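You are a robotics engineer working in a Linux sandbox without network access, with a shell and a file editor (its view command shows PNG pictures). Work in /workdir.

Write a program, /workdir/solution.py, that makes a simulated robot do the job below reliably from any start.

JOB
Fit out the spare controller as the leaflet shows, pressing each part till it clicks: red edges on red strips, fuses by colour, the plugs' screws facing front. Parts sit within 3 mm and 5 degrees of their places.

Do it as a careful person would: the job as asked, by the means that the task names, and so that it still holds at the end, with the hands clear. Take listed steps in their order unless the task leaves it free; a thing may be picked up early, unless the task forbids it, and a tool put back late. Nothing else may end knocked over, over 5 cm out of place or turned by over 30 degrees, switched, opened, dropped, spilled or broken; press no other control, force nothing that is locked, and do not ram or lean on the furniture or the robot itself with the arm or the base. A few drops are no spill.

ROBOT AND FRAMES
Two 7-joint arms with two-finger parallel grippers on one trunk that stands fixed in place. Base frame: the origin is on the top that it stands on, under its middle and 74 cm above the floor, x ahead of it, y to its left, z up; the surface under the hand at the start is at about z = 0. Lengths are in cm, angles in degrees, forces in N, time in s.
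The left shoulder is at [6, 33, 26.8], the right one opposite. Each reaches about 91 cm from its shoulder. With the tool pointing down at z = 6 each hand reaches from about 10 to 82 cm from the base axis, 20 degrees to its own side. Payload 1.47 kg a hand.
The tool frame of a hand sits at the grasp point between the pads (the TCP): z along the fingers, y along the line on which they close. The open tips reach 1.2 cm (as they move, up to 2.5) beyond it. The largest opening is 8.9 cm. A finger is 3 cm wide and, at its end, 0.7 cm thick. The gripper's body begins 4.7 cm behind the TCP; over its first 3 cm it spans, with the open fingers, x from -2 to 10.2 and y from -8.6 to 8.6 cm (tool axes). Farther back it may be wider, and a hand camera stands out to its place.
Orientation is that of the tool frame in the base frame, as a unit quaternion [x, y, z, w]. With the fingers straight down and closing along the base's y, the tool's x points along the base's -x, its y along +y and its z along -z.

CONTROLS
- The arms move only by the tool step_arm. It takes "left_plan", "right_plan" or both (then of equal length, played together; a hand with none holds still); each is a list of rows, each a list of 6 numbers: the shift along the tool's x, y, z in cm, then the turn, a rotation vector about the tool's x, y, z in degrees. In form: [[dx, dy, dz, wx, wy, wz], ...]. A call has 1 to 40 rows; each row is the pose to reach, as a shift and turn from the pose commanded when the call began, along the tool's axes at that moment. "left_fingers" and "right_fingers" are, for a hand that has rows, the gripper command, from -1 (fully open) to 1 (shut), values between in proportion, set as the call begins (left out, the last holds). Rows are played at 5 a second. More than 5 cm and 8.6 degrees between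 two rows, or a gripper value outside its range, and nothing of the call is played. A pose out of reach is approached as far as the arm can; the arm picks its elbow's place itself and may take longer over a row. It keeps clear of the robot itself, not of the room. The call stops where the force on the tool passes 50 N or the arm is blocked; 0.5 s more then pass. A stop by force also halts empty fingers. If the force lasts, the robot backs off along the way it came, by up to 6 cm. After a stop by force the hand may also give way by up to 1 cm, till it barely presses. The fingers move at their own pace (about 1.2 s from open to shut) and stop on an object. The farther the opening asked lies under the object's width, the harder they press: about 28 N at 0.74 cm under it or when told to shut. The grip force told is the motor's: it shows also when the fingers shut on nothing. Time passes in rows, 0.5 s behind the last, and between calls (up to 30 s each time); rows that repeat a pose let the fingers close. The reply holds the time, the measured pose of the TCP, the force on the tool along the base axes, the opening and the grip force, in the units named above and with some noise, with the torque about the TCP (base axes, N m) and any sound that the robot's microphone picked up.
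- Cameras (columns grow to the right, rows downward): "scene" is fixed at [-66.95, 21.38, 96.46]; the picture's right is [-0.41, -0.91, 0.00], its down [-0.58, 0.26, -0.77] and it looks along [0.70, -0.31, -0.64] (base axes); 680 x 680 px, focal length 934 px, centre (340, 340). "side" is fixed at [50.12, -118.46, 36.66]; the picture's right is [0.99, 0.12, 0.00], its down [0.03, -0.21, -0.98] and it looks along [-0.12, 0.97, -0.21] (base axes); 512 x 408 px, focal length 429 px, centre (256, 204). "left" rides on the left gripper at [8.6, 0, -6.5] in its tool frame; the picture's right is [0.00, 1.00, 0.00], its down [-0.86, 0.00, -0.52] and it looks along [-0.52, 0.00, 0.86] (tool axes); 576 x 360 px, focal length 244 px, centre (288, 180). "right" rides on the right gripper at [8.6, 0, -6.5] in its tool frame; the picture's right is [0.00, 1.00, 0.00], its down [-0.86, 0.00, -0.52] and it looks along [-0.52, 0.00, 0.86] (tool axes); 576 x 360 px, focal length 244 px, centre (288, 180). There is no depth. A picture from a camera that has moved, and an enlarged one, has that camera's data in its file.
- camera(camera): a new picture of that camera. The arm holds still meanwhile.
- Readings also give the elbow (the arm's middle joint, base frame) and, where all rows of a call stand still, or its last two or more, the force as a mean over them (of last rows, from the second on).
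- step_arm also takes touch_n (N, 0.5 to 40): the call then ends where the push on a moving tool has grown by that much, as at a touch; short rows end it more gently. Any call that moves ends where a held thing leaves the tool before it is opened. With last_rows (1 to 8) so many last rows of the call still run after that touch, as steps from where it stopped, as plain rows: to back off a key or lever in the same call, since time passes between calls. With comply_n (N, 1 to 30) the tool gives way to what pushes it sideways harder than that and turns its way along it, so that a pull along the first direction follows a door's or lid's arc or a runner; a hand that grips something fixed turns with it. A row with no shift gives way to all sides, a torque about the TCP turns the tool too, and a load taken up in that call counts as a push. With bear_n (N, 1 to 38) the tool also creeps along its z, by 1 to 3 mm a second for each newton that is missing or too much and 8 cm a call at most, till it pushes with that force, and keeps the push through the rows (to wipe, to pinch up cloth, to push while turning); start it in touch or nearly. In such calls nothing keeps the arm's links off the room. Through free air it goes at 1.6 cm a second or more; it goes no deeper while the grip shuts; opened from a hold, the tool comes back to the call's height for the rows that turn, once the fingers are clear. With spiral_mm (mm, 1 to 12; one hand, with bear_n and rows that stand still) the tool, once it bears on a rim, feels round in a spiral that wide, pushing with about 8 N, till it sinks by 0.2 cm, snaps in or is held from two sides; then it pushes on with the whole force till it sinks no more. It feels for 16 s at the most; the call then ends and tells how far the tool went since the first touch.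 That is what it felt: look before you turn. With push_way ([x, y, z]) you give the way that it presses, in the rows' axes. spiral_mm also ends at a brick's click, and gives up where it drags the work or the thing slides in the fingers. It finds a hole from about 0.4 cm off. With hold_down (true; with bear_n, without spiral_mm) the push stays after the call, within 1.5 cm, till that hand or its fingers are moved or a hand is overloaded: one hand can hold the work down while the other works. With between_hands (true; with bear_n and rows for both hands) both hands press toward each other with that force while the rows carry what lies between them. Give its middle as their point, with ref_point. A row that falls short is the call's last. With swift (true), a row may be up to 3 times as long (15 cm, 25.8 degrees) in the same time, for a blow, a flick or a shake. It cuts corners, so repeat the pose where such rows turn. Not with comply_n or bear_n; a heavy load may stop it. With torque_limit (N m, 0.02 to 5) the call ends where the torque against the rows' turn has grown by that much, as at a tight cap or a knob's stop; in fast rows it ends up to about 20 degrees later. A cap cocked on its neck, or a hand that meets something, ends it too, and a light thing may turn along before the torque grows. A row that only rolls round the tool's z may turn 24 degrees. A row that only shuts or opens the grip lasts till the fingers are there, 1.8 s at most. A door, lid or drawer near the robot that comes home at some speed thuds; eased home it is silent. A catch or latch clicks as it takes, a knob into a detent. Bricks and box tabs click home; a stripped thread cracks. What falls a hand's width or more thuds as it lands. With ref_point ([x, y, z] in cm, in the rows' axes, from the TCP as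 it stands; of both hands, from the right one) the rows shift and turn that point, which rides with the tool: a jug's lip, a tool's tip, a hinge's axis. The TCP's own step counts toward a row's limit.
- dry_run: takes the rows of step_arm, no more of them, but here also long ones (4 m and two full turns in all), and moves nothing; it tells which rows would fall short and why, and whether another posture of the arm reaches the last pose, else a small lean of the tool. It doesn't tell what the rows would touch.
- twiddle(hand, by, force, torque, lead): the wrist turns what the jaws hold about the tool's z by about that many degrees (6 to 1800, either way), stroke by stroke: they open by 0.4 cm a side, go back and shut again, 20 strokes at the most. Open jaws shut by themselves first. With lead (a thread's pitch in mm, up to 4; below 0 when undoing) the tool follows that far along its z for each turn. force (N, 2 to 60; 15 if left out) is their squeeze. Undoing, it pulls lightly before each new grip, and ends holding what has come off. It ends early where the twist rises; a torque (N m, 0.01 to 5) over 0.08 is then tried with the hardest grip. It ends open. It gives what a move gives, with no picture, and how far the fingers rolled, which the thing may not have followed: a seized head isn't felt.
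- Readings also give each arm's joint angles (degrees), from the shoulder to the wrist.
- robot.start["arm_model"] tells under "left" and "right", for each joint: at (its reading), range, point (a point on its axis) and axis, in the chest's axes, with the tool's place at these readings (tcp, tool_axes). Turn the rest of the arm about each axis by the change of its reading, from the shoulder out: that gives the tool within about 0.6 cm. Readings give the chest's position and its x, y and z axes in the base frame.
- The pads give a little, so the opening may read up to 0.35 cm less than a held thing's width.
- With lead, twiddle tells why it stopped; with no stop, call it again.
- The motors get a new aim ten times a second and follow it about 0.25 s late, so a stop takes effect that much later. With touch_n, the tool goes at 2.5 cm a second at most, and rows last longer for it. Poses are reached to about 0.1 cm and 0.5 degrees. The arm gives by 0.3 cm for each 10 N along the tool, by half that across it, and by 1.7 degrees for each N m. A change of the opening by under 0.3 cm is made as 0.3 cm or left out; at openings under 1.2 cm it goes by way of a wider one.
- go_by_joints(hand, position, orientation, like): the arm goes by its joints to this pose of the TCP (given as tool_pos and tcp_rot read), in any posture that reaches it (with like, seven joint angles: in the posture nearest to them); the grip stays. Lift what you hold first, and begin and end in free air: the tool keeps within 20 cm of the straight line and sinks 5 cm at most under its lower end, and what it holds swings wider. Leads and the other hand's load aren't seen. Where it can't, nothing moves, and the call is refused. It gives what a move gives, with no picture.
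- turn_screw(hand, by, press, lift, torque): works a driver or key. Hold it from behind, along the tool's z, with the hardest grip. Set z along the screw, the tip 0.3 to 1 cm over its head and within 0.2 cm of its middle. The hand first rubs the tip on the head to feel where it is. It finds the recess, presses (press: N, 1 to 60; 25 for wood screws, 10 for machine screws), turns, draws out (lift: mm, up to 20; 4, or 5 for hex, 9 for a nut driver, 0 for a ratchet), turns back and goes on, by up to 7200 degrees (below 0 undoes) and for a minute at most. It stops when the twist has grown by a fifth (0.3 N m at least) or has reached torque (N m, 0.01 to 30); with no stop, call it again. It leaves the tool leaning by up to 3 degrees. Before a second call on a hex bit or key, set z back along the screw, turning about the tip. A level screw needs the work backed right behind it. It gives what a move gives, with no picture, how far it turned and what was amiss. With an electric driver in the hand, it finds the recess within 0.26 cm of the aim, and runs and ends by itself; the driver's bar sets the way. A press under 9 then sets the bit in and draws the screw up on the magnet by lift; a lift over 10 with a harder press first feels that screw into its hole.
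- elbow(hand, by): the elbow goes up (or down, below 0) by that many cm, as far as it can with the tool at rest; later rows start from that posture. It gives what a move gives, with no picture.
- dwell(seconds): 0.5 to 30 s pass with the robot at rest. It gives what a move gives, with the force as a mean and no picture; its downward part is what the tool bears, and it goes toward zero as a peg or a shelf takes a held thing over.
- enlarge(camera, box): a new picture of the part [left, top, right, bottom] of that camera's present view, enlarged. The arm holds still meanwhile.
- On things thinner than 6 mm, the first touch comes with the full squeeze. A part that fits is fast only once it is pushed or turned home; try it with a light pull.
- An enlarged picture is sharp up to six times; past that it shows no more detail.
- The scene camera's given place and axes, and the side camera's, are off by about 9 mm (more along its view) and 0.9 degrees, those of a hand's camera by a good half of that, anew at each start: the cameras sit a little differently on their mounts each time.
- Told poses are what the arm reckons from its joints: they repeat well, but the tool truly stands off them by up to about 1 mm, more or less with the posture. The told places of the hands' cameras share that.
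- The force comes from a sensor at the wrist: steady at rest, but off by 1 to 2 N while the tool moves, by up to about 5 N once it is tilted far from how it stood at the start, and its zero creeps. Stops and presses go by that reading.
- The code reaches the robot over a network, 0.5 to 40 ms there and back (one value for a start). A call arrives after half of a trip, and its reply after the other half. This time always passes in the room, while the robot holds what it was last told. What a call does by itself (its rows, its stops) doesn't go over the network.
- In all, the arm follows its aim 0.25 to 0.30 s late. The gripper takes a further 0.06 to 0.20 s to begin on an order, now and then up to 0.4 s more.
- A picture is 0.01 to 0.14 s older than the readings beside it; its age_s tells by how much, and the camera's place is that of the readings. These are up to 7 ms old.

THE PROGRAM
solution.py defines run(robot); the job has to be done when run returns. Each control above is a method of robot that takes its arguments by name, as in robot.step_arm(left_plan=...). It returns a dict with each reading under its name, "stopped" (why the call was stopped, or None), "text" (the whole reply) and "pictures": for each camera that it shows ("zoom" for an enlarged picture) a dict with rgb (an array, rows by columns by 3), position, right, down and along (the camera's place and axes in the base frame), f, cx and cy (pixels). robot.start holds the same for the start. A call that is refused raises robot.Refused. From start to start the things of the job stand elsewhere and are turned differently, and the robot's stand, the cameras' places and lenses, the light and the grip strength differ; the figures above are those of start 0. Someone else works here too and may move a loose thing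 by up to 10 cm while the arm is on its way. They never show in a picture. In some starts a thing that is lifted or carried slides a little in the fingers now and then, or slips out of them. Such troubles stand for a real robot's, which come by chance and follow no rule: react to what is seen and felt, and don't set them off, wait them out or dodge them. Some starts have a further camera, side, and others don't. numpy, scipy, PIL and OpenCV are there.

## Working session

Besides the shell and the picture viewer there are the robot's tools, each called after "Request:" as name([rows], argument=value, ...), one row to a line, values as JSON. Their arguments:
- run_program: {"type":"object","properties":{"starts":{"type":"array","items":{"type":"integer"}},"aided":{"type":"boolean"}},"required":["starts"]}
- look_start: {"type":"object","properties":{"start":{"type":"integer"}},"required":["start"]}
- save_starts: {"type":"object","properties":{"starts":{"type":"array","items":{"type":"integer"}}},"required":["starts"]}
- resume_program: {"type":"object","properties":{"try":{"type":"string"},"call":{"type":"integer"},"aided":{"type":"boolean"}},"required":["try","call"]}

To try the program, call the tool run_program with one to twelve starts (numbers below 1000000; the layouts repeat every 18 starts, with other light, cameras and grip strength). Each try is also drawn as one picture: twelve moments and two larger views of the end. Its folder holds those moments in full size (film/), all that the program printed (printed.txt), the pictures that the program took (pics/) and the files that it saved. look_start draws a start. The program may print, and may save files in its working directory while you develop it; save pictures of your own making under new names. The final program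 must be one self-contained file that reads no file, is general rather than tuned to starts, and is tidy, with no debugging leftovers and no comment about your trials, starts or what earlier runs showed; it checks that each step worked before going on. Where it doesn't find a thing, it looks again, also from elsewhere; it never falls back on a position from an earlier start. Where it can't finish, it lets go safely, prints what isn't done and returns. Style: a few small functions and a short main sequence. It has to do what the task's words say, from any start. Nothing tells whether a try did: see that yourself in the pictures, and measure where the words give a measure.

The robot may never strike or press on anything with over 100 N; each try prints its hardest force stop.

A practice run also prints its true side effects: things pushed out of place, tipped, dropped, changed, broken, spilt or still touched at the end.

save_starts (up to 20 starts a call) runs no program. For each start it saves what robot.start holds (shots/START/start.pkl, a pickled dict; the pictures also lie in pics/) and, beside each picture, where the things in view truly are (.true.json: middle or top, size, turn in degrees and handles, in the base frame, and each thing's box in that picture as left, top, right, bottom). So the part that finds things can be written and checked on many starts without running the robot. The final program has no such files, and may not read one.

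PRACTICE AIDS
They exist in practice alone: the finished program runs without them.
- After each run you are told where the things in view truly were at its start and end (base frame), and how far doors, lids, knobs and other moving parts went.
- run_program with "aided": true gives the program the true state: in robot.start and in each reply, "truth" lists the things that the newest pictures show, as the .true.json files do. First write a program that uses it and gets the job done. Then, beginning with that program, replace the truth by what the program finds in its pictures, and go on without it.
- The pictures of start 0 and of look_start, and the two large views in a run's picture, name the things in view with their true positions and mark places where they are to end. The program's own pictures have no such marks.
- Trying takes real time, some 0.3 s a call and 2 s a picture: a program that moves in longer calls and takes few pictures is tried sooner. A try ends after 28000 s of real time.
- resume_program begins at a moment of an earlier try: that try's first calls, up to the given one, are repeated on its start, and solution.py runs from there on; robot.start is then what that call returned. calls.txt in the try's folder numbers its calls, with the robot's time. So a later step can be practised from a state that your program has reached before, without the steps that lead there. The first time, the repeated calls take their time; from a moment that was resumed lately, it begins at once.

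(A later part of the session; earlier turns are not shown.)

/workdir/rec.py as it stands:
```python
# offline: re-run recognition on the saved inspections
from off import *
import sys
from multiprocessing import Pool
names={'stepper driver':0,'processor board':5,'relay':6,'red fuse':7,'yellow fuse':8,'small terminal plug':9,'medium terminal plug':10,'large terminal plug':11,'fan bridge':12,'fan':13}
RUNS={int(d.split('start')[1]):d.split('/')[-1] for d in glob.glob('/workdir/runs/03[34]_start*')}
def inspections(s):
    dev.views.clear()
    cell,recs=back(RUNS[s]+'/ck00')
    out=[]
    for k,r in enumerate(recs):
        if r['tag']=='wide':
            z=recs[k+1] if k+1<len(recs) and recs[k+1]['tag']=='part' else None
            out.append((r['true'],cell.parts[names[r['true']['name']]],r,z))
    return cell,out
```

```bash
cd /workdir; cat src/e_cell.py src/f_survey.py src/g_finding.py
```

```text
# ---------------------------------------------------------------- the bench

class Cell:
    """The robot and what it knows of the bench."""

    def __init__(self, robot):
        self.robot, self.start, self.state = robot, robot.start, dict(robot.start)
        self.arms = [Arm(self, side) for side in ("left", "right")]
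        self.parts = part_list()
        self.board = None                   # the controller's pose
        self.tall = [(MAST, np.eye(4))]     # tall things, as (model, pose)
        self.views = []                     # pictures of the whole bench
        self.sightings = []                 # patches that may be parts
        self.clicked = False                # whether the present part was heard to click
        self.setbacks = 0                   # failed attempts at the present part; they make the plans vary
        self.random = np.random.default_rng(0)

    def call(self, name, **arguments):
        reply = getattr(self.robot, name)(**arguments)
        self.state.update(reply)
        self.clicked |= any(line.startswith("heard") and ("snap" in line or "click" in line) for line in reply["text"].splitlines())
        dev.trace(name, arguments, reply)  # dev
        return reply

    def assembly(self):
        """The controller and the parts fitted so far, as (model, pose)."""
        return [(CONTROLLER, self.board)] + [(part.model, self.board @ part.seats[0]) for part in self.parts if part.fitted]

    def obstacles(self):
        """What a travelling arm keeps clear of."""
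        fitted = [(model.hull, pose) for model, pose in self.assembly()[-2:]] if self.board is not None else []
        return [(LITTER, np.eye(4)), *self.tall, *fitted]

    def forget(self, place, reach=2):
        self.sightings = [sighting for sighting in self.sightings if norm((sighting.place - place)[:2]) > reach]
# ---------------------------------------------------------------- looking the bench over

LOOKOUTS = [("right", 28, -30), ("left", 26, 14), ("right", 48, -26), ("left", 30, -6), ("right", 28, -48), ("left", 24, 30)]
Sighting = collections.namedtuple("Sighting", "colour place area")


def bare(views, points):
    """Which of the points on the bench lie bare in any of the pictures."""
    return np.any([view.lookup(ndimage.binary_opening(view.bench, np.ones((9, 9))), points) for view in views], 0)


class Relief:
    """The wall and the leaflets that lean toward it, charted in the controller's frame from where they hide the bench."""

    CORNER, CELLS = np.array([-110, -40, 0]), (220, 110, 45)

    def __init__(self, cell):
        ground = carry(cell.board, np.moveaxis(np.indices((*self.CELLS[:2], 1))[..., 0], 0, -1) + self.CORNER)
        regions = ndimage.label(bare(cell.views, ground))[0]
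        bench = regions == 1 + np.bincount(regions.ravel())[1:].argmax()
        wall = np.flatnonzero(bench.sum(0) > 8).max()
        off_bases = np.all([norm(ground - arm.base, axis=-1) > 14 for arm in cell.arms], 0)
        hidden = ndimage.binary_opening(~bench & off_bases, np.ones((8, 8)))
        hidden[:, :wall - 28] = False
        height = hidden * ndimage.maximum_filter1d(np.minimum(hidden.cumsum(1) * LEAFLET_SLOPE, LEAFLET_HEIGHT), 11, 0)
        height[:, wall + 1:] = np.inf
        self.bare, self.height = bench, height  # dev
        self.field = ndimage.distance_transform_edt(np.arange(self.CELLS[2]) >= height[..., None]) - .5

    def distance(self, points):
        return ndimage.map_coordinates(self.field, (points - self.CORNER).reshape(-1, 3).T, order=1, mode="nearest").reshape(points.shape[:-1])


def patches(view, colour):
    """The patches of a colour that have bare bench round them."""
    _, _, stats, middles = cv2.connectedComponentsWithStats(cv2.morphologyEx(np.uint8(view.mask(colour)), cv2.MORPH_CLOSE, np.ones((5, 5))))
    circle = np.array([turn("z", angle)[:3, 0] for angle in range(0, 360, 15)])
    for (*corner, width, height, count), place in zip(stats[1:], view.ground(middles[1:], 1)):
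        scale = carry(inv(view.pose), place)[2] / view.f
        whole = min(corner) > 0 and (np.add(corner, (width, height)) < view.size).all()
        ring = place + circle * (2.5 + scale * max(width, height) / 2)
        if whole and .25 < count * scale ** 2 < 120 and view.lookup(view.bench, ring).mean() > .3:
            yield Sighting(colour, place, count * scale ** 2)


def vacant(view, place):
    """Whether a picture shows nothing but bench at a place."""
    return view.lookup(view.bench, place + np.array(list(itertools.product(row(5, .5), row(5, .5), [0])))).all()


def note(cell, view):
    """Brings the sightings up to date with a picture. The white bridge may stand astride the controller."""
    cell.sightings = [old for old in cell.sightings if not vacant(view, old.place)]
    for colour in sorted({part.colour for part in cell.parts if not part.fitted}):
        known = cell.tall + cell.assembly()[:colour != "white"]
        cell.sightings += [new for new in patches(view, colour) if min(model.distance(carry(inv(pose), new.place)) for model, pose in known) > .3]


def look_out(cell, side, x, y):
    """Pictures from high above a spot: the whole view, and its quarters enlarged. No pictures if the hand can't get there."""
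    arm = cell.arms[side == "right"]
    if cell.board is not None:
        arm.other.park()
    if not arm.aim((x, y, 0), 50, (90, 80, 70)):
        dev.P('lookout', side, x, y, 'no way')  # dev
        return []
    views = [arm.picture()] + [arm.enlarged(middle, .55) for middle in itertools.product((0, 1), repeat=2)]
    [dev.keep(view, 'survey') for view in views]  # dev
    cell.views += views
    return views


def spot_controller(view):
    """The controller's pose, if the picture shows it."""
    cool = (view.tone[..., 1] < -.15) | (view.tone[..., 2] > .25)
    _, _, stats, middles = cv2.connectedComponentsWithStats(cv2.morphologyEx(np.uint8(cool), cv2.MORPH_CLOSE, np.ones((9, 9))))
    fits = [settle([view], CONTROLLER, guess, [1, 1, .1, .3, .3, 8], radii=(8, 5, 3, 3))
            for blob in 1 + np.argsort(-stats[1:, cv2.CC_STAT_AREA])[:2]
            for guess in guesses(view, CONTROLLER, np.eye(4), view.ground(middles[[blob]], PCB_TOP)[0], 2)]
    pose, share = max(fits, key=lambda result: result[1], default=(None, 0))
    return pose if share > .45 else None


def calibrate(cell):
    """Finds how the hands' cameras are mounted, and the controller's exact pose, from pictures all round it."""
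    seen = []
    for arm in cell.arms:
        arm.other.park()
        outward = heading(cell.board[:3, 3] - arm.chain.point[0])
        for elevations, bearings in (((50, 60), (-100, -80, -60)), ((80, 70), (-130, -110, -90, -70)), ((55, 65), (0, 20, -20)),
                                     ((80, 70), (130, 110, 90, 70)), ((50, 60), (100, 80, 60))):
            if not arm.aim(cell.board[:3, 3], 22, elevations, outward + np.array(bearings)):
                continue
            view = arm.picture(cell.board[:3, 3], 20)
            dev.keep(view, 'calib')  # dev
            pose, share = settle([view], CONTROLLER, cell.board, [1, 1, 1, 2, 2, 2], radii=(36, 24, 14, 8, 4, 3))
            dev.P('calib', arm.side, untwist(pose), share, cell.state['time'])  # dev
            if share > .45:
                seen.append((cell.arms.index(arm), view.told, inv(view.pose) @ pose))
    if min(sum(hand == k for hand, _, _ in seen) for k in (0, 1)) < 2:
        raise Trouble("the controller can't be seen well enough")

    def misses(values):
        *mounts, board = values.reshape(3, 6)
        errors = [untwist(inv(cell.board @ twist(board)) @ told @ twist(mounts[hand]) @ pose) for hand, told, pose in seen]
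        return np.r_[np.ravel(errors / np.repeat([.05, .12], 3)), values / ([.5, .5, 1.5, .6, .6, .6] * 2 + [9, 9, .04, .06, .06, 9])]

    *mounts, board = least_squares(misses, np.zeros(18), loss="soft_l1", f_scale=2).x.reshape(3, 6)
    dev.P('resid', misses(np.r_[np.ravel(mounts), board])[:-18].reshape(-1, 6) * np.repeat([.05, .12], 3), mounts)  # dev
    cell.board = cell.board @ twist(board)
    dev.P('board', untwist(cell.board))  # dev
    for arm, mount in zip(cell.arms, mounts):
        arm.mount = twist(mount)


def survey(cell):
    """Finds the controller and the tall things, calibrates the cameras and notes where parts may lie."""
    for arm in cell.arms:
        arm.rise(max(0, LEAFLET_HEIGHT + 13 - arm.pose[2, 3]))
    cell.tall[1:] = [(Model(box("white", 135, 0, 200, 300, 0, LEAFLET_HEIGHT)), np.eye(4))]
    lookouts, board = list(LOOKOUTS), None
    while board is None or len(lookouts) > 4:
        if not lookouts:
            raise Trouble("the controller is nowhere in view")
        for view in look_out(cell, *lookouts.pop(0))[:1]:
            board = spot_controller(view) if board is None else board
    cell.board = board
    cell.tall[1] = Relief(cell), cell.board
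    calibrate(cell)
    for lookout in lookouts:
        look_out(cell, *lookout)
    cell.tall[1] = Relief(cell), cell.board
    for view in cell.views:
        note(cell, view)
# ---------------------------------------------------------------- finding a part

FAR_LOOKOUTS = [("right", 55, -45), ("left", 50, 15), ("right", 12, -12), ("left", 12, 12), ("right", 15, -62), ("left", 20, 55)]


def recognise(view, part, spot):
    """The part's likeliest pose near a spot, as (how much speaks for it, quality from 0 to 1, pose)."""
    results = []
    for guess in [guess for rest in part.rests for guess in guesses(view, part.model, rest, spot, 4)]:
        pose, share = settle([view], part.model, guess, [.3, .3, .1, 2, 2, 8], view.arm.cell.assembly()[:1])
        alike, area = resemblance(view, part.model, pose)
        dev.P('  guess', part.name, untwist(pose).round(1), 'share %.2f alike %.2f of %.2f' % (share, alike, area))  # dev
        results.append((share ** 2 * alike, share * np.clip(alike / (area + .1) / .3, 0, 1), pose))
    return max(results, key=lambda result: result[0])


def look_at(cell, spot, elevations):
    """Brings one hand's camera over a spot, and returns that arm."""
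    for arm in sorted(cell.arms, key=lambda arm: abs(norm(spot - arm.base) - 40)):
        arm.other.park()
        arm.fingers(FULL_OPENING)
        if arm.aim(spot, 24, elevations):
            return arm
    return None


def inspect(cell, part, spot):
    """The part's pose and a test for clutter round it, if it lies at the spot; otherwise None. Glare calls for a second look."""
    cell.forget(spot)
    rivals = {other.area: other for other in reversed(cell.parts) if other.colour == part.colour and not other.fitted}
    overviews = []
    for elevations in ((85, 75, 62, 50), (58, 66, 50)):
        arm = look_at(cell, spot, elevations)
        if arm is None:
            break
        overviews.append(arm.picture(spot, 20 + part.model.size[0]))
        dev.keep(overviews[-1], 'wide', part=part.name, spot=spot)  # dev
        note(cell, overviews[-1])
        near = [patch for patch in patches(overviews[-1], part.colour) if norm(patch.place - spot) < 2.5]
        spot = max(near, key=lambda patch: patch.area).place if near else spot
        if not near and vacant(overviews[-1], spot):
            break
        view = arm.picture(spot, 1.5 + 1.5 * norm(part.model.size))
        dev.keep(view, 'part', part=part.name, spot=spot)  # dev
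        (_, quality, pose), best = max(((recognise(view, rival, spot), rival) for rival in rivals.values()), key=lambda pair: pair[0][0])
        dev.P('inspect', arm.side, spot.round(1), best.name, 'quality %.2f' % quality, 't=%.0f' % cell.state['time'])  # dev
        if quality > (.5 if len(overviews) == 1 else .38):
            return (pose, clutter(overviews[0], part, pose)) if best.area == part.area else None
    return None


def locate(cell, part):
    """Inspects the sightings of the part's colour, the likeliest first; looks the bench over again when they run out."""
    if part.left_at is not None:
        pose, part.left_at = part.left_at, None
        return pose, lambda points: False
    lookouts, passed = LOOKOUTS + FAR_LOOKOUTS, []
    for _ in range(40):
        ranked = sorted(((abs(np.log(area / part.area)) + norm(place - cell.board[:3, 3]) / 60, *place)
                         for colour, place, area in cell.sightings
                         if colour == part.colour and all(norm(place - spot) > 2 for spot in passed)))
        if ranked and ranked[0][0] < (2.2 if len(lookouts) > len(FAR_LOOKOUTS) else 3):
            passed.append(np.array(ranked[0][1:]))
            found = inspect(cell, part, passed[-1])
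            if found:
                return found
        elif lookouts:
            for view in look_out(cell, *lookouts.pop(0)):
                note(cell, view)
    raise Trouble(f"the {part.name} is nowhere to be found")


def clutter(view, part, pose):
    """A test whether any of some points may lie in a thing other than the part and the controller."""
    known = np.zeros(view.bench.shape, np.uint8)
    for corners in (carry(pose, part.model.corners), *carry(view.arm.cell.board, CONTROLLER.corners).reshape(-1, 8, 3)):
        cv2.fillConvexPoly(known, cv2.convexHull(view.project(corners).astype(np.int32)), 1)
    shade = view.unlike("table") < np.minimum(.9, view.unlike("black") - .3)
    things, white = ~view.bench & ~shade & (cv2.dilate(known, np.ones((9, 9))) == 0), view.mask("white")
    if carry(pose, part.model.corners)[:, 2].min() > .3:
        things &= ~white        # it stands in a holder, which is lower than the fingers go
    layers = [(ndimage.binary_opening(mask, np.ones((3, 3))), height) for mask, height in ((things, 2.6), (things & white, 4.4))]
    return lambda points: any((view.lookup(mask, points) & (points[:, 2] < height)).any() for mask, height in layers)
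```

```bash
cd /workdir; cat src/h_handling.py
```

```text
# ---------------------------------------------------------------- picking, passing and fitting

STILL = [[0] * 6]


def tilt(tool):
    return np.degrees(np.arccos(np.clip(-tool[2, 2], -1, 1)))


def backed(tool, height):
    """The tool drawn back along its fingers till it is that much higher."""
    return tool @ shift(0, 0, height / tool[2, 2])


def track(holder, views, at_controller=False):
    """Measures where the held part sits in the fingers: as the first picture shows it, or against the controller."""
    cell, model, pose = holder.cell, holder.part.model, holder.pose @ holder.held
    pivot = holder.pose.copy()
    pivot[:3, 3] = carry(pose, model.middle)
    hands = [(finger_model(arm.opening), arm.pose) for arm in cell.arms]

    def about(values):
        return pivot @ twist(values) @ inv(pivot)

    def sights(values):
        slide, *errors = values.reshape(-1, 6)
        listed = []
        for view, error in zip(views, errors):
            eye = inv(view.pose) @ about(error)
            part, fingers = (model, eye @ about(slide) @ pose), [(m, eye @ about(slide * [0, 1, 0, 0, 0, 0]) @ p) for m, p in hands]
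            board, *fitted = [(m, eye @ p) for m, p in cell.assembly()]
            listed.append((view, *part, fingers + [board, *fitted] * at_controller))
            listed += [(view, *board, [part, *fingers, *fitted])] * at_controller
        return listed

    looseness = [[.12] * 3 + [.15] * 3 if at_controller or k else [.01] * 6 for k in range(len(views))]
    values, shares = fit(sights, np.r_[[.3, .15, .15, 1.5, 4, 1.5], np.ravel(looseness)], (30, 18, 10, 5, 3, 3))
    dev.P('track', values.reshape(-1, 6).round(2).tolist(), shares)  # dev
    dev.overlay(sights(values), outline, 'track')  # dev
    if shares[0] < .3:
        raise Trouble(f"the {holder.part.name} isn't where it should be in the fingers")
    holder.held = inv(holder.pose) @ about(values[:6]) @ pose


def fitting_ways(arm, part, held):
    """The ways for a hand to stand over the part's seat, as (cost, the tool's pose once the part is in, posture)."""
    goals = [arm.cell.board @ seat @ inv(held) for seat in part.seats]
    ways = arm.options([shift(0, 0, 5.2) @ goal for goal in goals], margin=.8, other=False, opening=3)
    return [(cost, goals[k], q) for cost, k, q in ways[:6] if arm.can_advance(q, goals[k], 4)]


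def hands_gap(giver, giver_width, taker, taker_width):
    """The room between the fingers of two hands in these poses; 0 if the grippers' bodies come close."""
    one, two = [(PALM, finger_model(round(width + 1.2, 1), .6)) for width in (giver_width, taker_width)]
    gaps = [[a.distance(carry(inv(giver) @ taker, b.skin(1.5 if b is PALM else .4))).min() for a in one] for b in two]
    return gaps[1][1] * (min(gaps[0] + gaps[1][:1]) > .8)


def taking_grips(giver, part, held, width):
    """The grips by which the other hand can take a part over and fit it, as (cost, grip)."""
    grips = [grip for grip in part.top if hands_gap(inv(held), width, grip.tool @ shift(0, 0, -.25), grip.width) > .35]
    ways = [(grip, fitting_ways(giver.other, part, inv(grip.tool))) for grip in grips]
    return sorted(((grip.cost + way[0][0], grip) for grip, way in ways if way), key=lambda pair: pair[0])


def finger_room(cell, tool, width, cluttered):
    """How much wider than the part the fingers have room to be on the bench; 0 if too little."""
    for spare in (1.4, 1, .6):
        points = carry(tool, np.vstack([finger_model(round(width + spare, 1), spare / 2 - .2).skin(.35), PALM.skin(1.5)]))
        low = points[points[:, 2] < 7]
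        if low[:, 2].min() > -.3 and not cluttered(low) and all(model.distance(carry(inv(pose), low)).min() > .12 for model, pose in cell.assembly()):
            return spare
    return 0


def pinch(points, tips):
    """The middle and width of what fingers with their tips at a pose close on; None if a small error would change that."""
    x, y, z = carry(inv(tips), points).T
    surely, maybe = y[(abs(x) < 1.3) & (z < -.12)], y[(abs(x) < 1.8) & (z < .15)]
    if len(surely) and np.ptp(maybe) - np.ptp(surely) < .2 and 1 < np.ptp(maybe) < FULL_OPENING - 2:
        return (maybe.max() + maybe.min()) / 2, np.ptp(maybe)
    return None


def loose_grips(part, pose):
    """Grips that only serve to shift a part: across any level axis, leaning, off its middle or high up."""
    middle, points, grips = carry(pose, part.model.middle), carry(pose, part.model.skin(.15)), []
    usual = [abs(grip.tool[:3, 1]).argmax() for grip in part.top + part.low]
    level = [axis for axis in range(3) if abs(pose[2, axis]) < .3]
    heights = {max(0, middle[2] - .8), max(0, points[:, 2].max() - .9)}
    for axis, lean, cant, aside, height in itertools.product(level, row(7, 18), (0, 15, -15), row(7, .6), heights):
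        tips = shift(*middle[:2], 0) @ turn("z", heading(pose[:3, axis]) + 90) @ shift(aside, 0, 0) @ turn("x", cant) @ turn("y", lean) @ DOWN
        tips = shift(0, 0, height + 1.55 * abs(tips[2, 0]) + (part.model.size[axis] / 2 + 1) * abs(tips[2, 1])) @ tips
        centre, width = pinch(points, tips) or (0, 0)
        if width:
            cost = abs(lean) / 25 + abs(cant) / 8 + abs(aside + np.sin(np.radians(lean))) + (axis not in usual) + (height - min(heights))
            grips += [Grip(inv(pose) @ tips @ shift(0, centre, -tip_length(width)) @ turn("z", flip), width, cost) for flip in (0, 180)]
    return grips


def picking_ways(cell, part, pose, cluttered, grips):
    """The ways to pick a part up by one of the grips, as (cost, arm, grip, opening, posture), the best first."""
    spares = [finger_room(cell, pose @ grip.tool, grip.width, cluttered) for grip in grips]
    roomy = [(grip, grip.width + spare, grip.cost + 2 * (1.4 - spare)) for grip, spare in zip(grips, spares) if spare]
    if not roomy:
        return []
    (grips, openings, costs), ways = zip(*roomy), []
    for arm in cell.arms:
        postures = {}
        for cost, k, q in arm.options([backed(pose @ grip.tool, LIFT) for grip in grips], costs, .8, False, min(openings)):
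            if k not in postures and len(postures) < 8 and arm.can_advance(q, pose @ grips[k].tool, openings[k]):
                postures[k] = cost, q
        for k, (cost, q) in postures.items():
            grip, held = grips[k], inv(grips[k].tool)
            onward = fitting_ways(arm, part, held) if grip in part.top else taking_grips(arm, part, held, grip.width) if grip in part.low else [[0]]
            ways += [(cost + way[0], arm, grip, openings[k], q) for way in onward[:1]]
    return sorted(ways, key=lambda way: way[0])


def grasp(arm, part, pose, grip):
    """From above the grip, checks that the part is still there, goes down, shuts the fingers on it and lifts it."""
    arm.move(backed(pose @ grip.tool, 4.5))
    view = arm.picture(carry(pose, part.model.middle), 1.5 + 1.5 * norm(part.model.size))
    dev.keep(view, 'hover', part=part.name, pose=pose)  # dev
    others = [(finger_model(arm.opening), arm.pose), arm.cell.assembly()[0]]
    seen, share = settle([view], part.model, pose, [.2, .2, .03, 1, 1, 3], others, (20, 10, 5, 3, 3))
    dev.P('hover', arm.side, untwist(inv(pose) @ seen).round(2), 'share %.2f' % share, 'tilt %.0f' % tilt(arm.pose))  # dev
    if share < .33:
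        raise Trouble(f"the {part.name} is no longer where it was")
    lowest = carry(seen @ grip.tool, finger_model(grip.width).corners)[:, 2].min()
    tool = shift(0, 0, max(0, -lowest)) @ seen @ grip.tool
    arm.line_up(backed(tool, 2.5))
    if lowest < .12:
        arm.move(backed(tool, -.35), pace=.25, touch_n=2)
        dev.P('table at', carry(arm.pose, finger_model(arm.opening).corners)[:, 2].min())  # dev
        arm.move(shift(0, 0, .07) @ arm.target)
    else:
        arm.move(tool, pace=.5, touch_n=4)
    if norm((tool - arm.pose)[:3, 3]) > .4:
        raise Trouble(f"the fingers met something beside the {part.name}")
    arm.fingers(0)
    dev.P('grasp', arm.opening, grip.width, arm.read('finger_force'), arm.read('wrist_force'))  # dev
    if abs(arm.opening - grip.width + .1) > (.3 if grip in part.top + part.low else .35 * grip.width):
        arm.fingers(grip.width + .7)
        raise Trouble(f"the fingers missed the {part.name}")
    arm.part, arm.held = part, inv(arm.pose) @ seen
    arm.cell.forget(carry(seen, part.model.middle))
    arm.move(backed(arm.target, LIFT), pace=1.5)


def free_places(arm, radius):
    """Places on the bench, handy for both arms, that lay bare that far round."""
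    cell = arm.cell
    grid = np.moveaxis(np.mgrid[0:70, -60:60, 0:1][:, :, :, 0], 0, -1).astype(float)
    room = ndimage.distance_transform_edt(bare(cell.views, grid))[::3, ::3].ravel()
    places = grid[::3, ::3].reshape(-1, 3)
    for sighting in cell.sightings:
        room = np.minimum(room, norm(places - sighting.place, axis=1) - 1)
    room = np.minimum(room, np.min([model.distance(carry(inv(pose), places + [0, 0, 10])) - 5 for model, pose in cell.tall], 0))
    awkward = sum(abs(norm(places - hand.base, axis=1) - 42) ** 2 / 200 for hand in cell.arms) + np.maximum(0, radius + 3 - room)
    return [places[k] for k in np.argsort(awkward) if room[k] > radius][:12]


def put_down(arm, former=None):
    """Sets the held part down on a free place: lying as in its former pose, or else as suits the hand."""
    cell, part = arm.cell, arm.part
    rests = part.rests if former is None else [shift(*-carry(former, part.model.middle)[:2], 0) @ former]
    tool = min((rest @ inv(arm.held) for rest in rests), key=tilt)
    radius = norm(part.model.size[:2]) / 2 + 2.5
    for place in free_places(arm, radius):
        goals = [shift(*place) @ turn("z", angle) @ tool for angle in range(0, 360, 30)]
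        ways = arm.options([shift(0, 0, LIFT) @ goal for goal in goals], other=False)
        goal = next((goals[k] for _, k, q in ways[:6] if arm.can_advance(q, goals[k], arm.opening + 1.5) and arm.go(q)), None)
        if goal is None:
            continue
        view = arm.picture()
        disc = place + np.array([p for p in itertools.product(row(9, radius / 4), row(9, radius / 4), [0]) if norm(p) <= radius])
        hand = [(m, inv(view.pose) @ p) for m, p in ((finger_model(arm.opening), arm.pose), (part.model.hull, arm.pose @ arm.held))]
        shown = cast(hand, view.rays(view.project(disc)))[0] > 100
        dev.P('put down', place, (~view.lookup(view.bench, disc) & shown).sum(), shown.sum())  # dev
        if (~view.lookup(view.bench, disc) & shown).sum() > 4:
            continue
        arm.move(shift(0, 0, 2) @ goal)
        arm.move(shift(0, 0, -.7) @ goal, pace=.3, touch_n=2.5)
        arm.part = None
        arm.fingers(min(arm.opening + 1.5, FULL_OPENING))
        arm.move(backed(arm.target, LIFT), pace=1.5)
        cell.sightings.append(Sighting(part.colour, place + [0, 0, 1], part.area))
        return
    raise Trouble(f"there is no place to put the {part.name} down")


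def take(part, pose, ways):
    """Picks the part up in the first of the ways that a hand can get to. Returns that arm and its grip."""
    dev.P('ways', ['%.1f %s %s %.1f' % (c, a.side[0], 'top' if g in part.top else 'low' if g in part.low else 'loose', o - g.width) for c, a, g, o, q in ways][:4])  # dev
    for _, arm, grip, opening, posture in ways[:8]:
        arm.fingers(opening)
        if arm.go(posture):
            grasp(arm, part, pose, grip)
            return arm, grip
    raise Trouble(f"no hand can get at the {part.name}")


def relocate(cell, part, pose, cluttered):
    """Moves a part to a free place."""
    arm, _ = take(part, pose, picking_ways(cell, part, pose, cluttered, loose_grips(part, pose)))
    put_down(arm, pose)


def pick(cell, part):
    """Picks the part up so that it can be fitted; if it lies badly for that, moves it to a better place first."""
    for _ in range(4):
        pose, cluttered = locate(cell, part)
        ways = picking_ways(cell, part, pose, cluttered, [grip for grip in part.top + part.low if tilt(pose @ grip.tool) < 33])
        if ways:
            arm, grip = take(part, pose, ways)
            return arm if grip in part.top else hand_over(arm)
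        relocate(cell, part, pose, cluttered)
    raise Trouble(f"the {part.name} doesn't come to lie well")


def meetings(giver, grip):
    """Postures in which the hands can pass the held part, as (cost, giver's posture, taker's posture), the best first."""
    cell, taker, rng = giver.cell, giver.other, np.random.default_rng(0)
    poses = np.tile(np.eye(4), (6000, 1, 1))
    poses[:, :3, :3] = Rotation.from_quat(rng.normal(size=(6000, 4))).as_matrix()
    poses[:, :3, 3] = rng.uniform((18, -22, 10), (42, 22, 16), (6000, 3))
    costs = np.maximum(0, 16 - norm(poses[:, :2, 3] - cell.board[:2, 3], axis=1)) / 8 + poses[:, 2, 3] / 10
    tools = poses @ inv(giver.held), poses @ grip.tool @ shift(0, 0, -3.5)
    for arm, tool in zip((giver, taker), tools):
        easy = tool[:, :3, 3] - arm.base - [0, 0, 45]
        costs += 3 * (1 - (tool[:, :3, 2] * easy).sum(1) / norm(easy, axis=1))
    found = []
    for chosen in np.argsort(costs)[:160].reshape(4, -1):
        for cost, k, q in giver.options(tools[0][chosen], costs[chosen], 2, other=False):
            if len(found) < 4 and all(chosen[k] != way[3] for way in found):
                found += [(cost + extra, q, p, chosen[k]) for extra, _, p in taker.options([tools[1][chosen[k]]], other=q, opening=grip.width + 1.2)[:1]
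                          if taker.can_advance(p, poses[chosen[k]] @ grip.tool, 4)]
        if found:
            break
    return sorted(found, key=lambda way: way[0])


def hand_over(giver):
    """Passes the held part to the other hand, which takes it by its top; returns that arm."""
    taker, part, width = giver.other, giver.part, giver.opening
    for _, grip in taking_grips(giver, part, giver.held, width):
        taker.fingers(grip.width + 1.2)
        if any(giver.go(q) and taker.travel(p) for _, q, p, _ in meetings(giver, grip)):
            break
    else:
        raise Trouble(f"the hands find no way to pass the {part.name}")
    middle = carry(giver.pose @ giver.held, part.model.middle)
    track(giver, [arm.picture(middle, 2.5 + norm(part.model.size)) for arm in (taker, giver)])
    shallower = [grip.tool @ shift(0, 0, -back) for back in (0, .1, .2, .3, .4)]
    tool = next((tool for tool in shallower if hands_gap(inv(giver.held), width, tool, grip.width) > .18), None)
    if tool is None:
        raise Trouble(f"too little of the {part.name} stands out of the fingers")
    pose = giver.pose @ giver.held
    taker.move(pose @ tool @ shift(0, 0, -1.6))
    taker.move(pose @ tool, pace=.4, touch_n=3)
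    if norm((pose @ tool - taker.pose)[:3, 3]) > .25:
        raise Trouble("the hands met")
    held = inv(taker.pose) @ pose
    taker.fingers(0)
    dev.P('take', taker.opening, grip.width, taker.read('wrist_force'), giver.read('wrist_force'), untwist(inv(grip.tool) @ tool))  # dev
    if abs(taker.opening - grip.width + .1) > .3:
        raise Trouble(f"the other hand missed the {part.name}")
    taker.part, taker.held, giver.part = part, held, None
    giver.fingers(width + 1.2)
    giver.move(giver.target @ shift(0, 0, -6), pace=1.5)
    return taker
```

```bash
cd /workdir; cat src/i_fitting.py; cat dev.py build.py show.sh brief.sh o.sh
```

```text
# ---------------------------------------------------------------- fitting a part

def watch(arm, spot):
    """Brings the other hand's camera to where it sees the seat from the side. Returns the arms that see it."""
    sides = heading(arm.pose[:3, 0]) + np.array([0, 30, -30, 55, -55, 125, -125, 150, -150])
    arm.other.fingers(FULL_OPENING)
    return [arm, arm.other] if arm.other.aim(spot, 28, (35, 42), sides, rolls=(0, 90, 180, 270)) else [arm]


def bear(arm, force, **options):
    """Pushes straight down, giving way to the sides unless told otherwise. Returns the tool's height."""
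    arm.step(STILL * 7, bear_n=force, push_way=(-arm.pose[2, :3]).tolist(), **options or dict(comply_n=1))
    dev.P('  bear', force, options, untwist(inv(arm.cell.board) @ arm.pose @ (arm.held if arm.part else np.eye(4)))[:3].round(2), arm.read('wrist_force'), 't=%.0f' % arm.cell.state['time'])  # dev
    return arm.pose[2, 3]


def press(arm, forces):
    """Pushes harder and harder till the part clicks, then once more. False if it doesn't click."""
    for force in forces:
        bear(arm, force)
        if arm.cell.clicked:
            bear(arm, force)
            break
    return arm.cell.clicked


def enter(arm, seat):
    """Lines the held part up over its seat and works it in. Raises Trouble if it stays on the rim."""
    part = arm.part
    rim = shift(0, 0, part.depth) @ seat
    spot, width = carry(rim, part.model.middle * [1, 1, 0] + [0, 0, .45]), 3 + norm(part.model.size)
    track(arm, [arm.picture(carry(arm.pose @ arm.held, part.model.middle), width)])
    arm.move(shift(0, 0, 1.5) @ rim @ inv(arm.held))
    eyes = watch(arm, spot)
    for spiral in (2, 3, 4):
        for _ in range(2):
            arm.move(shift(0, 0, .45) @ rim @ inv(arm.held))
            track(arm, [eye.picture(spot, width) for eye in eyes], at_controller=True)
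        dev.checkpoint(arm.cell, part, 'hover')  # dev
        tool = rim @ inv(arm.held)
        arm.line_up(shift(0, 0, .2) @ tool)
        dev.P('lined', untwist(inv(seat) @ arm.pose @ arm.held).round(2), 'rim', part.depth, 'seat', untwist(inv(arm.cell.board) @ seat)[:3])  # dev
        bear(arm, 5)
        if bear(arm, 15) > tool[2, 3] - .13 and not arm.cell.clicked:
            bear(arm, 11, spiral_mm=spiral)
            bear(arm, 15)
        if arm.pose[2, 3] < tool[2, 3] - .13 or arm.cell.clicked:
            return
        arm.rise(1)
    raise Trouble(f"the {part.name} doesn't go into its socket")


def press_on_top(arm, part, seat):
    """Presses on the part with the finger tips until it clicks."""
    top = carry(seat, np.array([0, 0, part.model.high[:, 2].max()]))
    tool = shift(*top) @ turn("z", heading(arm.pose[:3, 1]) - 90) @ DOWN @ shift(0, 0, -tip_length(part.hole))
    arm.rise(2.5)
    arm.move(shift(0, 0, part.depth + 1) @ tool)
    arm.fingers(part.hole)
    arm.move(tool, pace=.2, touch_n=3)
    press(arm, (15, 25, 32, 38, 38))


def fit_part(arm):
    """Takes the held part to its seat and presses it till it clicks."""
    cell, part = arm.cell, arm.part
    goal = next((goal for _, goal, posture in fitting_ways(arm, part, arm.held) if arm.go(posture)), None)
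    if goal is None:
        raise Trouble(f"the hand finds no way to the seat of the {part.name}")
    seat, cell.clicked = goal @ arm.held, False
    enter(arm, seat)
    press(arm, (15,) if cell.clicked else (20, 24))
    bear(arm, 2)
    arm.part = None
    arm.fingers(arm.opening + 1)
    if not cell.clicked:
        press_on_top(arm, part, seat)
    arm.rise()
    dev.P('FITTED', part.name, cell.clicked, 't=%.0f' % cell.state['time'])  # dev
    part.fitted = cell.clicked
    if not part.fitted:
        part.left_at = shift(0, 0, part.depth / 2) @ seat
        raise Trouble(f"the {part.name} didn't click")


# ---------------------------------------------------------------- the job

def clear_hands(cell):
    """Gets the hands out of a step that failed, and sets down what they hold."""
    for arm in sorted(cell.arms, key=lambda arm: arm.part is not None):
        if not arm.part:
            arm.fingers(min(arm.opening + 1, FULL_OPENING))
        if arm.pose[2, 3] < LIFT + 3 and tilt(arm.pose) < 50:
            arm.rise()
        elif not arm.part and arm.other.part and norm((arm.pose - arm.other.pose)[:3, 3]) < 12:
            arm.move(arm.target @ shift(0, 0, -5))
        if arm.part:
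            put_down(arm)


def uncover(cell, bridge):
    """Moves the fan bridge away if it stands astride the controller or right beside it."""
    pose, cluttered = locate(cell, bridge)
    if CONTROLLER.hull.distance(carry(inv(cell.board) @ pose, bridge.model.skin(1)) * [1, 1, 0]).min() < 1:
        relocate(cell, bridge, pose, cluttered)


def install(cell, part):
    fit_part(pick(cell, part))


def persist(step, cell, part):
    """Does a step with a part; starts it over after a mishap."""
    for cell.setbacks in range(6):
        try:
            if cell.setbacks:
                clear_hands(cell)
            return step(cell, part)
        except Trouble as trouble:
            print(f"{part.name}: {trouble}")
            dev.P('TROUBLE', part.name, trouble, 't=%.0f' % cell.state['time'])  # dev
    raise Trouble(f"the {part.name} could not be handled")


def run(robot):
    cell = Cell(robot)
    try:
        survey(cell)
        persist(uncover, cell, next(part for part in cell.parts if part.name == "fan bridge"))
        for part in cell.parts:
            dev.checkpoint(cell, part)  # dev
            persist(install, cell, part)
    except Trouble as trouble:
        print(f"Stopped: {trouble}. Not fitted:", ", ".join(part.name for part in cell.parts if not part.fitted))
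    finally:  # dev
        dev.save(board=cell.board)  # dev
    try:
        clear_hands(cell)
        for arm in cell.arms:
            arm.park()
    except Trouble as trouble:
        print(f"While leaving: {trouble}")
import pickle,numpy as np,time,os
from PIL import Image
np.set_printoptions(precision=3,suppress=True,linewidth=200)
_f=None
TW=100
views=[]
def P(*a):
    global _f
    if _f is None: _f=open('dbg.txt','a')
    print(*a,file=_f,flush=True)
def keep(v,tag,**k):
    views.append(dict(tag=tag,rgb=v.rgb,f=v.f,centre=v.centre,told=v.told,tool=v.tool,side=v.arm.side,mount=v.arm.mount.copy(),opening=v.arm.opening,
                      joints={a.side:a.joints for a in v.arm.cell.arms},truth=v.arm.cell.state.get('truth'),**k))
    return v
def save(name='views.pkl',**k): pickle.dump(dict(views=views,**k),open(name,'wb'))
def img(name,rgb): Image.fromarray(np.asarray(rgb,np.uint8)).save(name)
ncalls=0
last=[]
def trace(name,a,r):
    global ncalls;ncalls+=1
    extra=[l for l in r['text'].splitlines() if not l.startswith(('left','right','chest','time','truth','picture','Picture','stops so far')) and 'changed by as much' not in l] if name in('step_arm','go_by_joints') else []
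    if extra: P('   ~',name,'#%d t=%.1f'%(ncalls,r['time']),[e[:TW] for e in extra])
    if 'passed its limit' in r['text'] or 'blocked' in r['text']:
        P('   BUMP',{k:np.round(v,1).tolist() if not isinstance(v,str) else v for k,v in a.items() if 'plan' not in k},[(k,r[k]) for k in r if 'joint' in k or 'tool_pos' in k or 'wrist_force' in k])
_n=0
def overlay(sights,outline,tag):
    global _n
    ims={}
    for v,m,T,o in sights:
        im=ims.setdefault(id(v),v.rgb.copy())
        for q in outline(v,m,T,o,4)[1]: im[int(round(q[1])),int(round(q[0]))]=(255,0,255)
    _n+=1
    for k,im in enumerate(ims.values()): img('o%03d_%s_%d.png'%(_n,tag,k),im)
    P('   [o%03d]'%_n)

def checkpoint(cell,part,tag=''):
    if not tag: P('=====',part.name,'t=%.1f'%cell.state['time'],'cpu %.0f'%time.process_time())
    rel=cell.tall[1][0]
    if not os.path.exists('field.npy'): np.save('field.npy',rel.field.astype(np.float16))
    st={k:v for k,v in cell.start.items() if k not in('pictures','truth')}
    st['pictures']={k:dict(f=v['f'],shape=v['rgb'].shape) for k,v in cell.start['pictures'].items() if k in('left','right')}
    pickle.dump(dict(start=st,board=cell.board,arms=[(a.mount,a.balance,a.target,a.held,cell.parts.index(a.part) if a.part else None) for a in cell.arms],fitted=[p.fitted for p in cell.parts],
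        sightings=[tuple(s) for s in cell.sightings],time=cell.state['time'],ncalls=ncalls),open('ck%02d%s.pkl'%(cell.parts.index(part),tag),'wb'))
def restore(G,robot,path):
    d=pickle.load(open('/workdir/runs/'+path+'.pkl','rb'));run='/workdir/runs/'+path.split('/')[0]
    st=dict(d['start']);pics={k:dict(f=v['f'],rgb=np.zeros(v['shape'])) for k,v in st['pictures'].items()}
    st.update(robot.start);st['pictures']=pics;robot.start=st
    cell=G['Cell'](robot);cell.board=d['board']
    global ncalls;ncalls=d['ncalls']
    rel=object.__new__(G['Relief']);rel.field=np.load(run+'/field.npy').astype(float);cell.tall.append((rel,cell.board))
    for p,f in zip(cell.parts,d['fitted']): p.fitted=f
    for a,(m,b,t,h,k) in zip(cell.arms,d['arms']): a.mount,a.balance,a.target,a.held,a.part=m,b,t,h,None if k is None else cell.parts[k]
    cell.sightings=[G['Sighting'](*s) for s in d['sightings']]
    for r in pickle.load(open(run+'/views.pkl','rb'))['views']:
        if r['tag']=='survey':
            t=r['told'];cell.views.append(G['View'](dict(rgb=r['rgb'],f=r['f'],cx=r['centre'][0]+.5,cy=r['centre'][1]+.5,position=t[:3,3],right=t[:3,0],down=t[:3,1],along=t[:3,2]),cell.arms[r['side']=='right']))
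            views.append(r)
    return cell
import sys,glob,re
# python3 build.py [final] [extra files]
args=sys.argv[1:]
final='final' in args
extra=[a for a in args if a!='final']
files=sorted(glob.glob('/workdir/src/*.py'))+extra
text='\n\n\n'.join(open(f).read().strip('\n') for f in files)+'\n'
if final:
    text=''.join(l for l in text.splitlines(True) if not l.rstrip().endswith('# dev'))
else:
    text=text.replace('from scipy.spatial.transform import Rotation\n','from scipy.spatial.transform import Rotation\nimport sys; sys.path.insert(0,"/workdir"); import dev\n',1)
open('/workdir/solution.py','w').write(text)
compile(text,'solution.py','exec')
print(len(text.splitlines()),'lines')
#!/bin/bash
# show.sh RUN [from-pattern]
grep -v -e '  guess' -e '\[o[0-9]' -e '^calib' -e '^ \[' -e '^resid' -e 'stopped in row' /workdir/runs/$1/dbg.txt | cut -c1-${W:-190}
tail -15 /workdir/runs/$1/printed.txt
#!/bin/bash
# brief.sh RUNPREFIX : one line per start + troubles
for d in /workdir/runs/$1_*; do echo "## $(basename $d) fitted $(grep -c '^FITTED.*True' $d/dbg.txt) spirals $(grep -c 'spiral_mm' $d/dbg.txt) putdowns $(grep -c '^put down' $d/dbg.txt)"; grep -e '^TROUBLE' -e BUMP -e '^FLIP' -e 'thud' -e 'left the tool' -e '^lookout' $d/dbg.txt | cut -c1-${W:-170} | uniq -w 60 | head -${N:-12}; grep -A12 Traceback $d/printed.txt | tail -6; done
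#!/bin/bash
cd /workdir; export OMP_NUM_THREADS=1 OPENBLAS_NUM_THREADS=1; PYTHONPATH=$PYTHONPATH:/workdir python3 "$@"
```

```bash
cd /workdir; ./show.sh 035_start6 | grep -v '^track' | head -60; ls runs/035_start6 | head -30; cat off.py plan.py why.py rec2.py
```

```text
board [ 29.35  -17.354   0.003  -0.139   0.034 -45.093]
inspect right [ 30.2 -19.8   1. ] fan bridge quality 0.22 t=80
inspect right [ 30.2 -19.8   1. ] fan bridge quality 0.01 t=84
inspect right [ 26.6 -22.3   1. ] fan bridge quality 0.01 t=88
inspect right [ 26.6 -22.3   1. ] fan bridge quality 0.01 t=93
inspect right [ 67.3 -17.2   1. ] fan bridge quality 0.81 t=99
===== stepper driver 1 t=98.6 cpu 25
inspect left [ 18.1 -13.8   1. ] stepper driver 1 quality 0.57 t=108
ways ['3.1 l loose 1.4', '3.1 l loose 1.4', '3.2 l loose 1.4', '3.5 r loose 1.4']
hover left [ 0.    0.08  0.01 -0.39  0.12 -2.25] share 0.77 tilt 0
table at 0.0167746133058726
grasp 2.49 2.5147720175578554 27.6 [ 0.  -0.1  0.4]
put down [27.  3.  0.] 0 49
inspect right [26.8  2.2  1. ] stepper driver 1 quality 0.67 t=160
ways ['1.9 l low 1.4', '2.4 r low 1.4', '3.1 l low 1.4', '3.5 l low 1.4']
hover left [-0.    0.05 -0.02 -0.28  0.28 -0.09] share 0.87 tilt 15
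grasp 2.04 2.03 27.6 [-0.1 -0.1  0.3]
take 1.29 1.3 [ 0.4 -0.2  0.8] [-0.2 -0.2 -0.4] [0. 0. 0. 0. 0. 0.]
lined [ 0.06  0.07  0.78  0.24 -0.07  0.16] rim 0.58 seat [-5.6   0.8   1.47]
  bear 5 {} [-5.57  0.92  2.06] [-0.7  0.8  4.8] t=230
  bear 15 {} [-5.59  0.9   2.03] [-1.3 -0.3 15.1] t=232
  bear 11 {'spiral_mm': 2} [-5.35  0.75  1.78] [0.4 0.6 0.8] t=244
  bear 15 {} [-5.34  0.83  1.69] [-0.7  0.6 15.2] t=246
  bear 20 {} [-5.33  0.82  1.66] [ 0.9 -1.1 19.1] t=248
  bear 24 {} [-5.38  0.83  1.58] [-0.6 -0.9 24.1] t=250
  bear 2 {} [-5.39  0.81  1.57] [0.8 2.7 2.6] t=252
   ~ step_arm #178 t=261.3 ['heard: snap']
  bear 15 {} [-5.74  0.84  6.22] [-1.7  1.8 12.8] t=261
  bear 15 {} [-5.78  0.83  6.2 ] [-0.5  0.3 15.1] t=263
FITTED stepper driver 1 True t=265
===== stepper driver 2 t=265.1 cpu 54
inspect right [ 49.8 -15.8   1. ] stepper driver 2 quality 0.56 t=274
ways ['2.1 r low 1.4', '2.2 l low 1.4', '2.5 l low 1.4', '4.1 l low 1.4']
hover right [0.   0.   0.02 0.07 0.06 0.12] share 0.85 tilt 15
grasp 2.04 2.03 27.5 [-0.1  0.3  0.4]
take 1.29 1.3 [ 0.1 -0.5  0. ] [ 0.6 -0.3  0.2] [0. 0. 0. 0. 0. 0.]
lined [-0.02 -0.03  0.78 -0.2   0.02  0.02] rim 0.58 seat [-2.8   0.8   1.47]
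  bear 5 {} [-2.84  0.75  1.97] [-1.5  0.3  4. ] t=343
  bear 15 {} [-2.85  0.79  1.74] [-0.7  1.8 14.2] t=345
   ~ step_arm #230 t=346.6 ['heard: snap']
  bear 20 {} [-2.81  0.74  1.45] [ 0.2 -1.  18.2] t=347
  bear 20 {} [-2.8   0.75  1.44] [-0.5 -0.2 20. ] t=349
  bear 2 {} [-2.81  0.74  1.44] [-0.3 -1.1  3. ] t=351
FITTED stepper driver 2 True t=353
===== stepper driver 3 t=353.4 cpu 67
inspect right [ 34.1 -31.4   1. ] stepper driver 3 quality 0.64 t=364
ways ['2.6 l low 1.4', '3.5 r low 1.4', '3.9 l low 1.4', '4.0 l low 1.4']
hover left [ 0.    0.04 -0.01 -0.08  0.04  0.02] share 0.86 tilt 15
grasp 2.04 2.03 27.9 [ 0.2 -0.4  0.5]
take 1.32 1.3 [0.  0.6 0.2] [ 0.1 -1.   0.1] [0. 0. 0. 0. 0. 0.]
lined [-0.01 -0.    0.79 -0.14  0.09  0.15] rim 0.58 seat [0.   0.8  1.47]
  bear 5 {} [-0.01  0.85  2.02] [-1.4  1.   5.2] t=431
  bear 15 {} [0.02 0.82 1.95] [-2.2 -0.2 16. ] t=433
   ~ step_arm #286 t=450.1 ['the right tool went since the first touch: [-0.01, -0.05, -0.21]']
  bear 11 {'spiral_mm': 2} [0.04 0.8  1.75] [3.3 2.  6.5] t=450
  bear 15 {} [0.04 0.8  1.74] [ 1.2 -0.1 14.7] t=452
  bear 20 {} [0.05 0.78 1.71] [ 0.1  0.8 19.4] t=454
   ~ step_arm #289 t=456.1 ['heard: snap']
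  bear 24 {} [0.02 0.8  1.38] [ 1.2  0.3 20.7] t=456
  bear 24 {} [0.02 0.79 1.37] [-0.1  0.7 25.4] t=458
calls.txt
ck00.pkl
ck00hover.pkl
ck01.pkl
ck01hover.pkl
ck02.pkl
ck02hover.pkl
ck03.pkl
ck03hover.pkl
ck04.pkl
ck04hover.pkl
ck05.pkl
ck05hover.pkl
ck06.pkl
ck06hover.pkl
ck07.pkl
ck07hover.pkl
ck08.pkl
ck08hover.pkl
ck09.pkl
ck09hover.pkl
ck10.pkl
ck10hover.pkl
ck11.pkl
ck11hover.pkl
ck12.pkl
dbg.txt
field.npy
film
film.png
# offline helpers: load the built pieces and saved views
import glob,pickle,sys,types,numpy as np,cv2
sys.path.insert(0,'/workdir')
import dev
from mont import mont
exec('\n\n'.join(open(f).read() for f in sorted(glob.glob('/workdir/src/*.py'))),globals())
def load(path,start=None,tag=None):
    d=pickle.load(open(path if path.endswith('pkl') else path+'/views.pkl','rb'))
    s=int(path.split('start')[-1].split('/')[0])%18
    st=pickle.load(open(f'/workdir/shots/{s}/start.pkl','rb'))
    cell=Cell(types.SimpleNamespace(start=st))
    out=[]
    for r in d['views']:
        if tag and r['tag']!=tag: continue
        arm=cell.arms[r['side']=='right'];arm.mount=r['mount']
        cell.state[arm.side+'_tool_pos']=r['tool'][:3,3];cell.state[arm.side+'_tcp_rot']=Rotation.from_matrix(r['tool'][:3,:3]).as_quat()
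        cell.state[arm.side+'_opening']=r['opening']
        for k,q in r['joints'].items(): cell.state[k+'_joint angles']=q
        t=r['told']
        v=View(dict(rgb=r['rgb'],f=r['f'],cx=r['centre'][0]+.5,cy=r['centre'][1]+.5,position=t[:3,3],right=t[:3,0],down=t[:3,1],along=t[:3,2]),arm)
        v.rec=r;out.append(v)
    return cell,out,d
def draw(v,m,T,others=(),im=None,col=(255,0,255),sp=3,world=True):
    im=v.rgb.copy() if im is None else im
    if world: T=inv(v.pose)@T;others=[(a,inv(v.pose)@b) for a,b in others]
    for p in outline(v,m,T,others,sp)[1]: im[int(round(p[1])),int(round(p[0]))]=col
    return im
def world(path='010_start0'):
    d=pickle.load(open(f'/workdir/runs/{path}/setup.pkl','rb'))
    st=dict(d['start']);cell=Cell(types.SimpleNamespace(start=st))
    cell.board=d['board'];cell.tall+=[(Model(m),p) for m,p in d['walls'][1:]]
    return cell
def back(path):
    cell=dev.restore(globals(),types.SimpleNamespace(start={}),path)
    recs=pickle.load(open('/workdir/runs/'+path.split('/')[0]+'/views.pkl','rb'))['views']
    return cell,recs
def view_of(cell,r):
    arm=cell.arms[r['side']=='right']
    cell.state[arm.side+'_tool_pos']=r['tool'][:3,3];cell.state[arm.side+'_tcp_rot']=Rotation.from_matrix(r['tool'][:3,:3]).as_quat()
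    cell.state[arm.side+'_opening']=r['opening']
    for k,q in r['joints'].items(): cell.state[k+'_joint angles']=q
    t=r['told']
    return View(dict(rgb=r['rgb'],f=r['f'],cx=r['centre'][0]+.5,cy=r['centre'][1]+.5,position=t[:3,3],right=t[:3,0],down=t[:3,1],along=t[:3,2]),arm)
dev.P=print
# offline: picking plans for every part of every layout
from rec import *
import time
dev.P=lambda *a:None
R=pickle.load(open('/workdir/v/rec.pkl','rb'))
def job(s):
    cell,ins=inspections(s);out=[];nd=0
    for t,part,w,z in ins:
        wide=view_of(cell,w)
        res=next((r[3] for r in R if r[0]==s and r[1]['centre']==t['centre']),None)
        if res is None: continue
        pose=max((r for r in res if r[4][2,2]>-.9),key=lambda r:r[0]**2*r[1])[4]
        if part is cell.parts[0]: part=cell.parts[nd];nd+=1
        for p in cell.parts: p.fitted=cell.parts.index(p)<cell.parts.index(part)
        cl=clutter(wide,part,pose);t0=time.process_time()
        ways=picking_ways(cell,part,pose,cl,[g for g in part.top+part.low if tilt(pose@g.tool)<33])
        kind='direct'
        if not ways:
            ways=picking_ways(cell,part,pose,cl,loose_grips(part,pose));kind='loose' if ways else 'NONE'
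        b=min(ways,key=lambda w:w[0]) if ways else None
        if kind!='direct' or b[0]>6 or b[3]-b[2].width<.9: out.append('%d %s %s tilt %d %s n=%d %s cpu %.0f'%(s,part.name,t['centre'],t['tilt'],kind,len(ways),b and '%.1f %s w %.1f spare %.1f tilt %.0f gc %.1f'%(b[0],b[1].side,b[2].width,b[3]-b[2].width,tilt(pose@b[2].tool),b[2].cost),time.process_time()-t0))
    return out
if __name__=='__main__':
    with Pool(2) as p:
        for r in p.imap(job,[int(a) for a in sys.argv[1:]] or range(18)): print('\n'.join(r),flush=True)
from rec import *
R=pickle.load(open('/workdir/v/rec.pkl','rb'))
dev.P=lambda *a:None
def case(s,xy):
    cell,ins=inspections(s)
    t,part,w,z=next(i for i in ins if tuple(i[0]['centre'][:2])==xy)
    res=next(r[3] for r in R if r[0]==s and r[1]['centre']==t['centre'])
    pose=max((r for r in res if r[4][2,2]>-.9),key=lambda r:r[0]**2*r[1])[4]
    for p in cell.parts: p.fitted=cell.parts.index(p)<cell.parts.index(part)
    return cell,part,pose,view_of(cell,w)
if __name__=='__main__':
  ims=[]
  for s,xy in eval(sys.argv[1]):
    cell,part,pose,wide=case(s,xy)
    cl=clutter(wide,part,pose);things=cl.__closure__[0].cell_contents
    im=wide.rgb.copy();e=things&~ndimage.binary_erosion(things);im[e]=(255,0,255)
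    why=[]
    for g in part.top+part.low:
        tool=pose@g.tool
        if tilt(tool)<33:
            pts=carry(tool,finger_model(round(g.width+.7,2),.15).skin(.35));pts=pts[pts[:,2]<2.6]
            for q in wide.project(pts):
                if 0<=q[0]<575 and 0<=q[1]<359: im[int(q[1]),int(q[0])]=(0,255,255)
            why.append('%.0f:%d%d'%(tilt(tool),finger_room(cell,tool,g.width,.7,lambda p:False),finger_room(cell,tool,g.width,.7,cl)))
    print(s,part.name,xy,why)
    ims.append(cv2.resize(im[90:270,168:408],(384,288)))
  while len(ims)%4: ims.append(ims[0]*0)
  dev.img('v/a.png',np.vstack([np.hstack(ims[i:i+4]) for i in range(0,len(ims),4)]))
from rec import *
import time
dev.P=lambda *a:None
def job(s):
    cell,ins=inspections(s);out=[]
    for t,part,w,z in ins:
        if not z: continue
        v=view_of(cell,z);t0=time.process_time();res=[]
        for rival in {o.area:o for o in reversed(cell.parts) if o.colour==part.colour}.values():
            for rest in rival.rests:
                for g in guesses(v,rival.model,rest,z['spot'],4):
                    pose,share=settle([v],rival.model,g,[.3,.3,.1,2,2,8],cell.assembly()[:1])
                    alike,area=resemblance(v,rival.model,pose)
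                    res.append((share,alike,area,cell.parts.index(rival),pose))
        out.append((s,t,cell.parts.index(part),res,time.process_time()-t0))
    return out
if __name__=='__main__':
    with Pool(2) as p: r=sum(p.map(job,range(18),1),[])
    pickle.dump(r,open('/workdir/v/rec.pkl','wb'))
```

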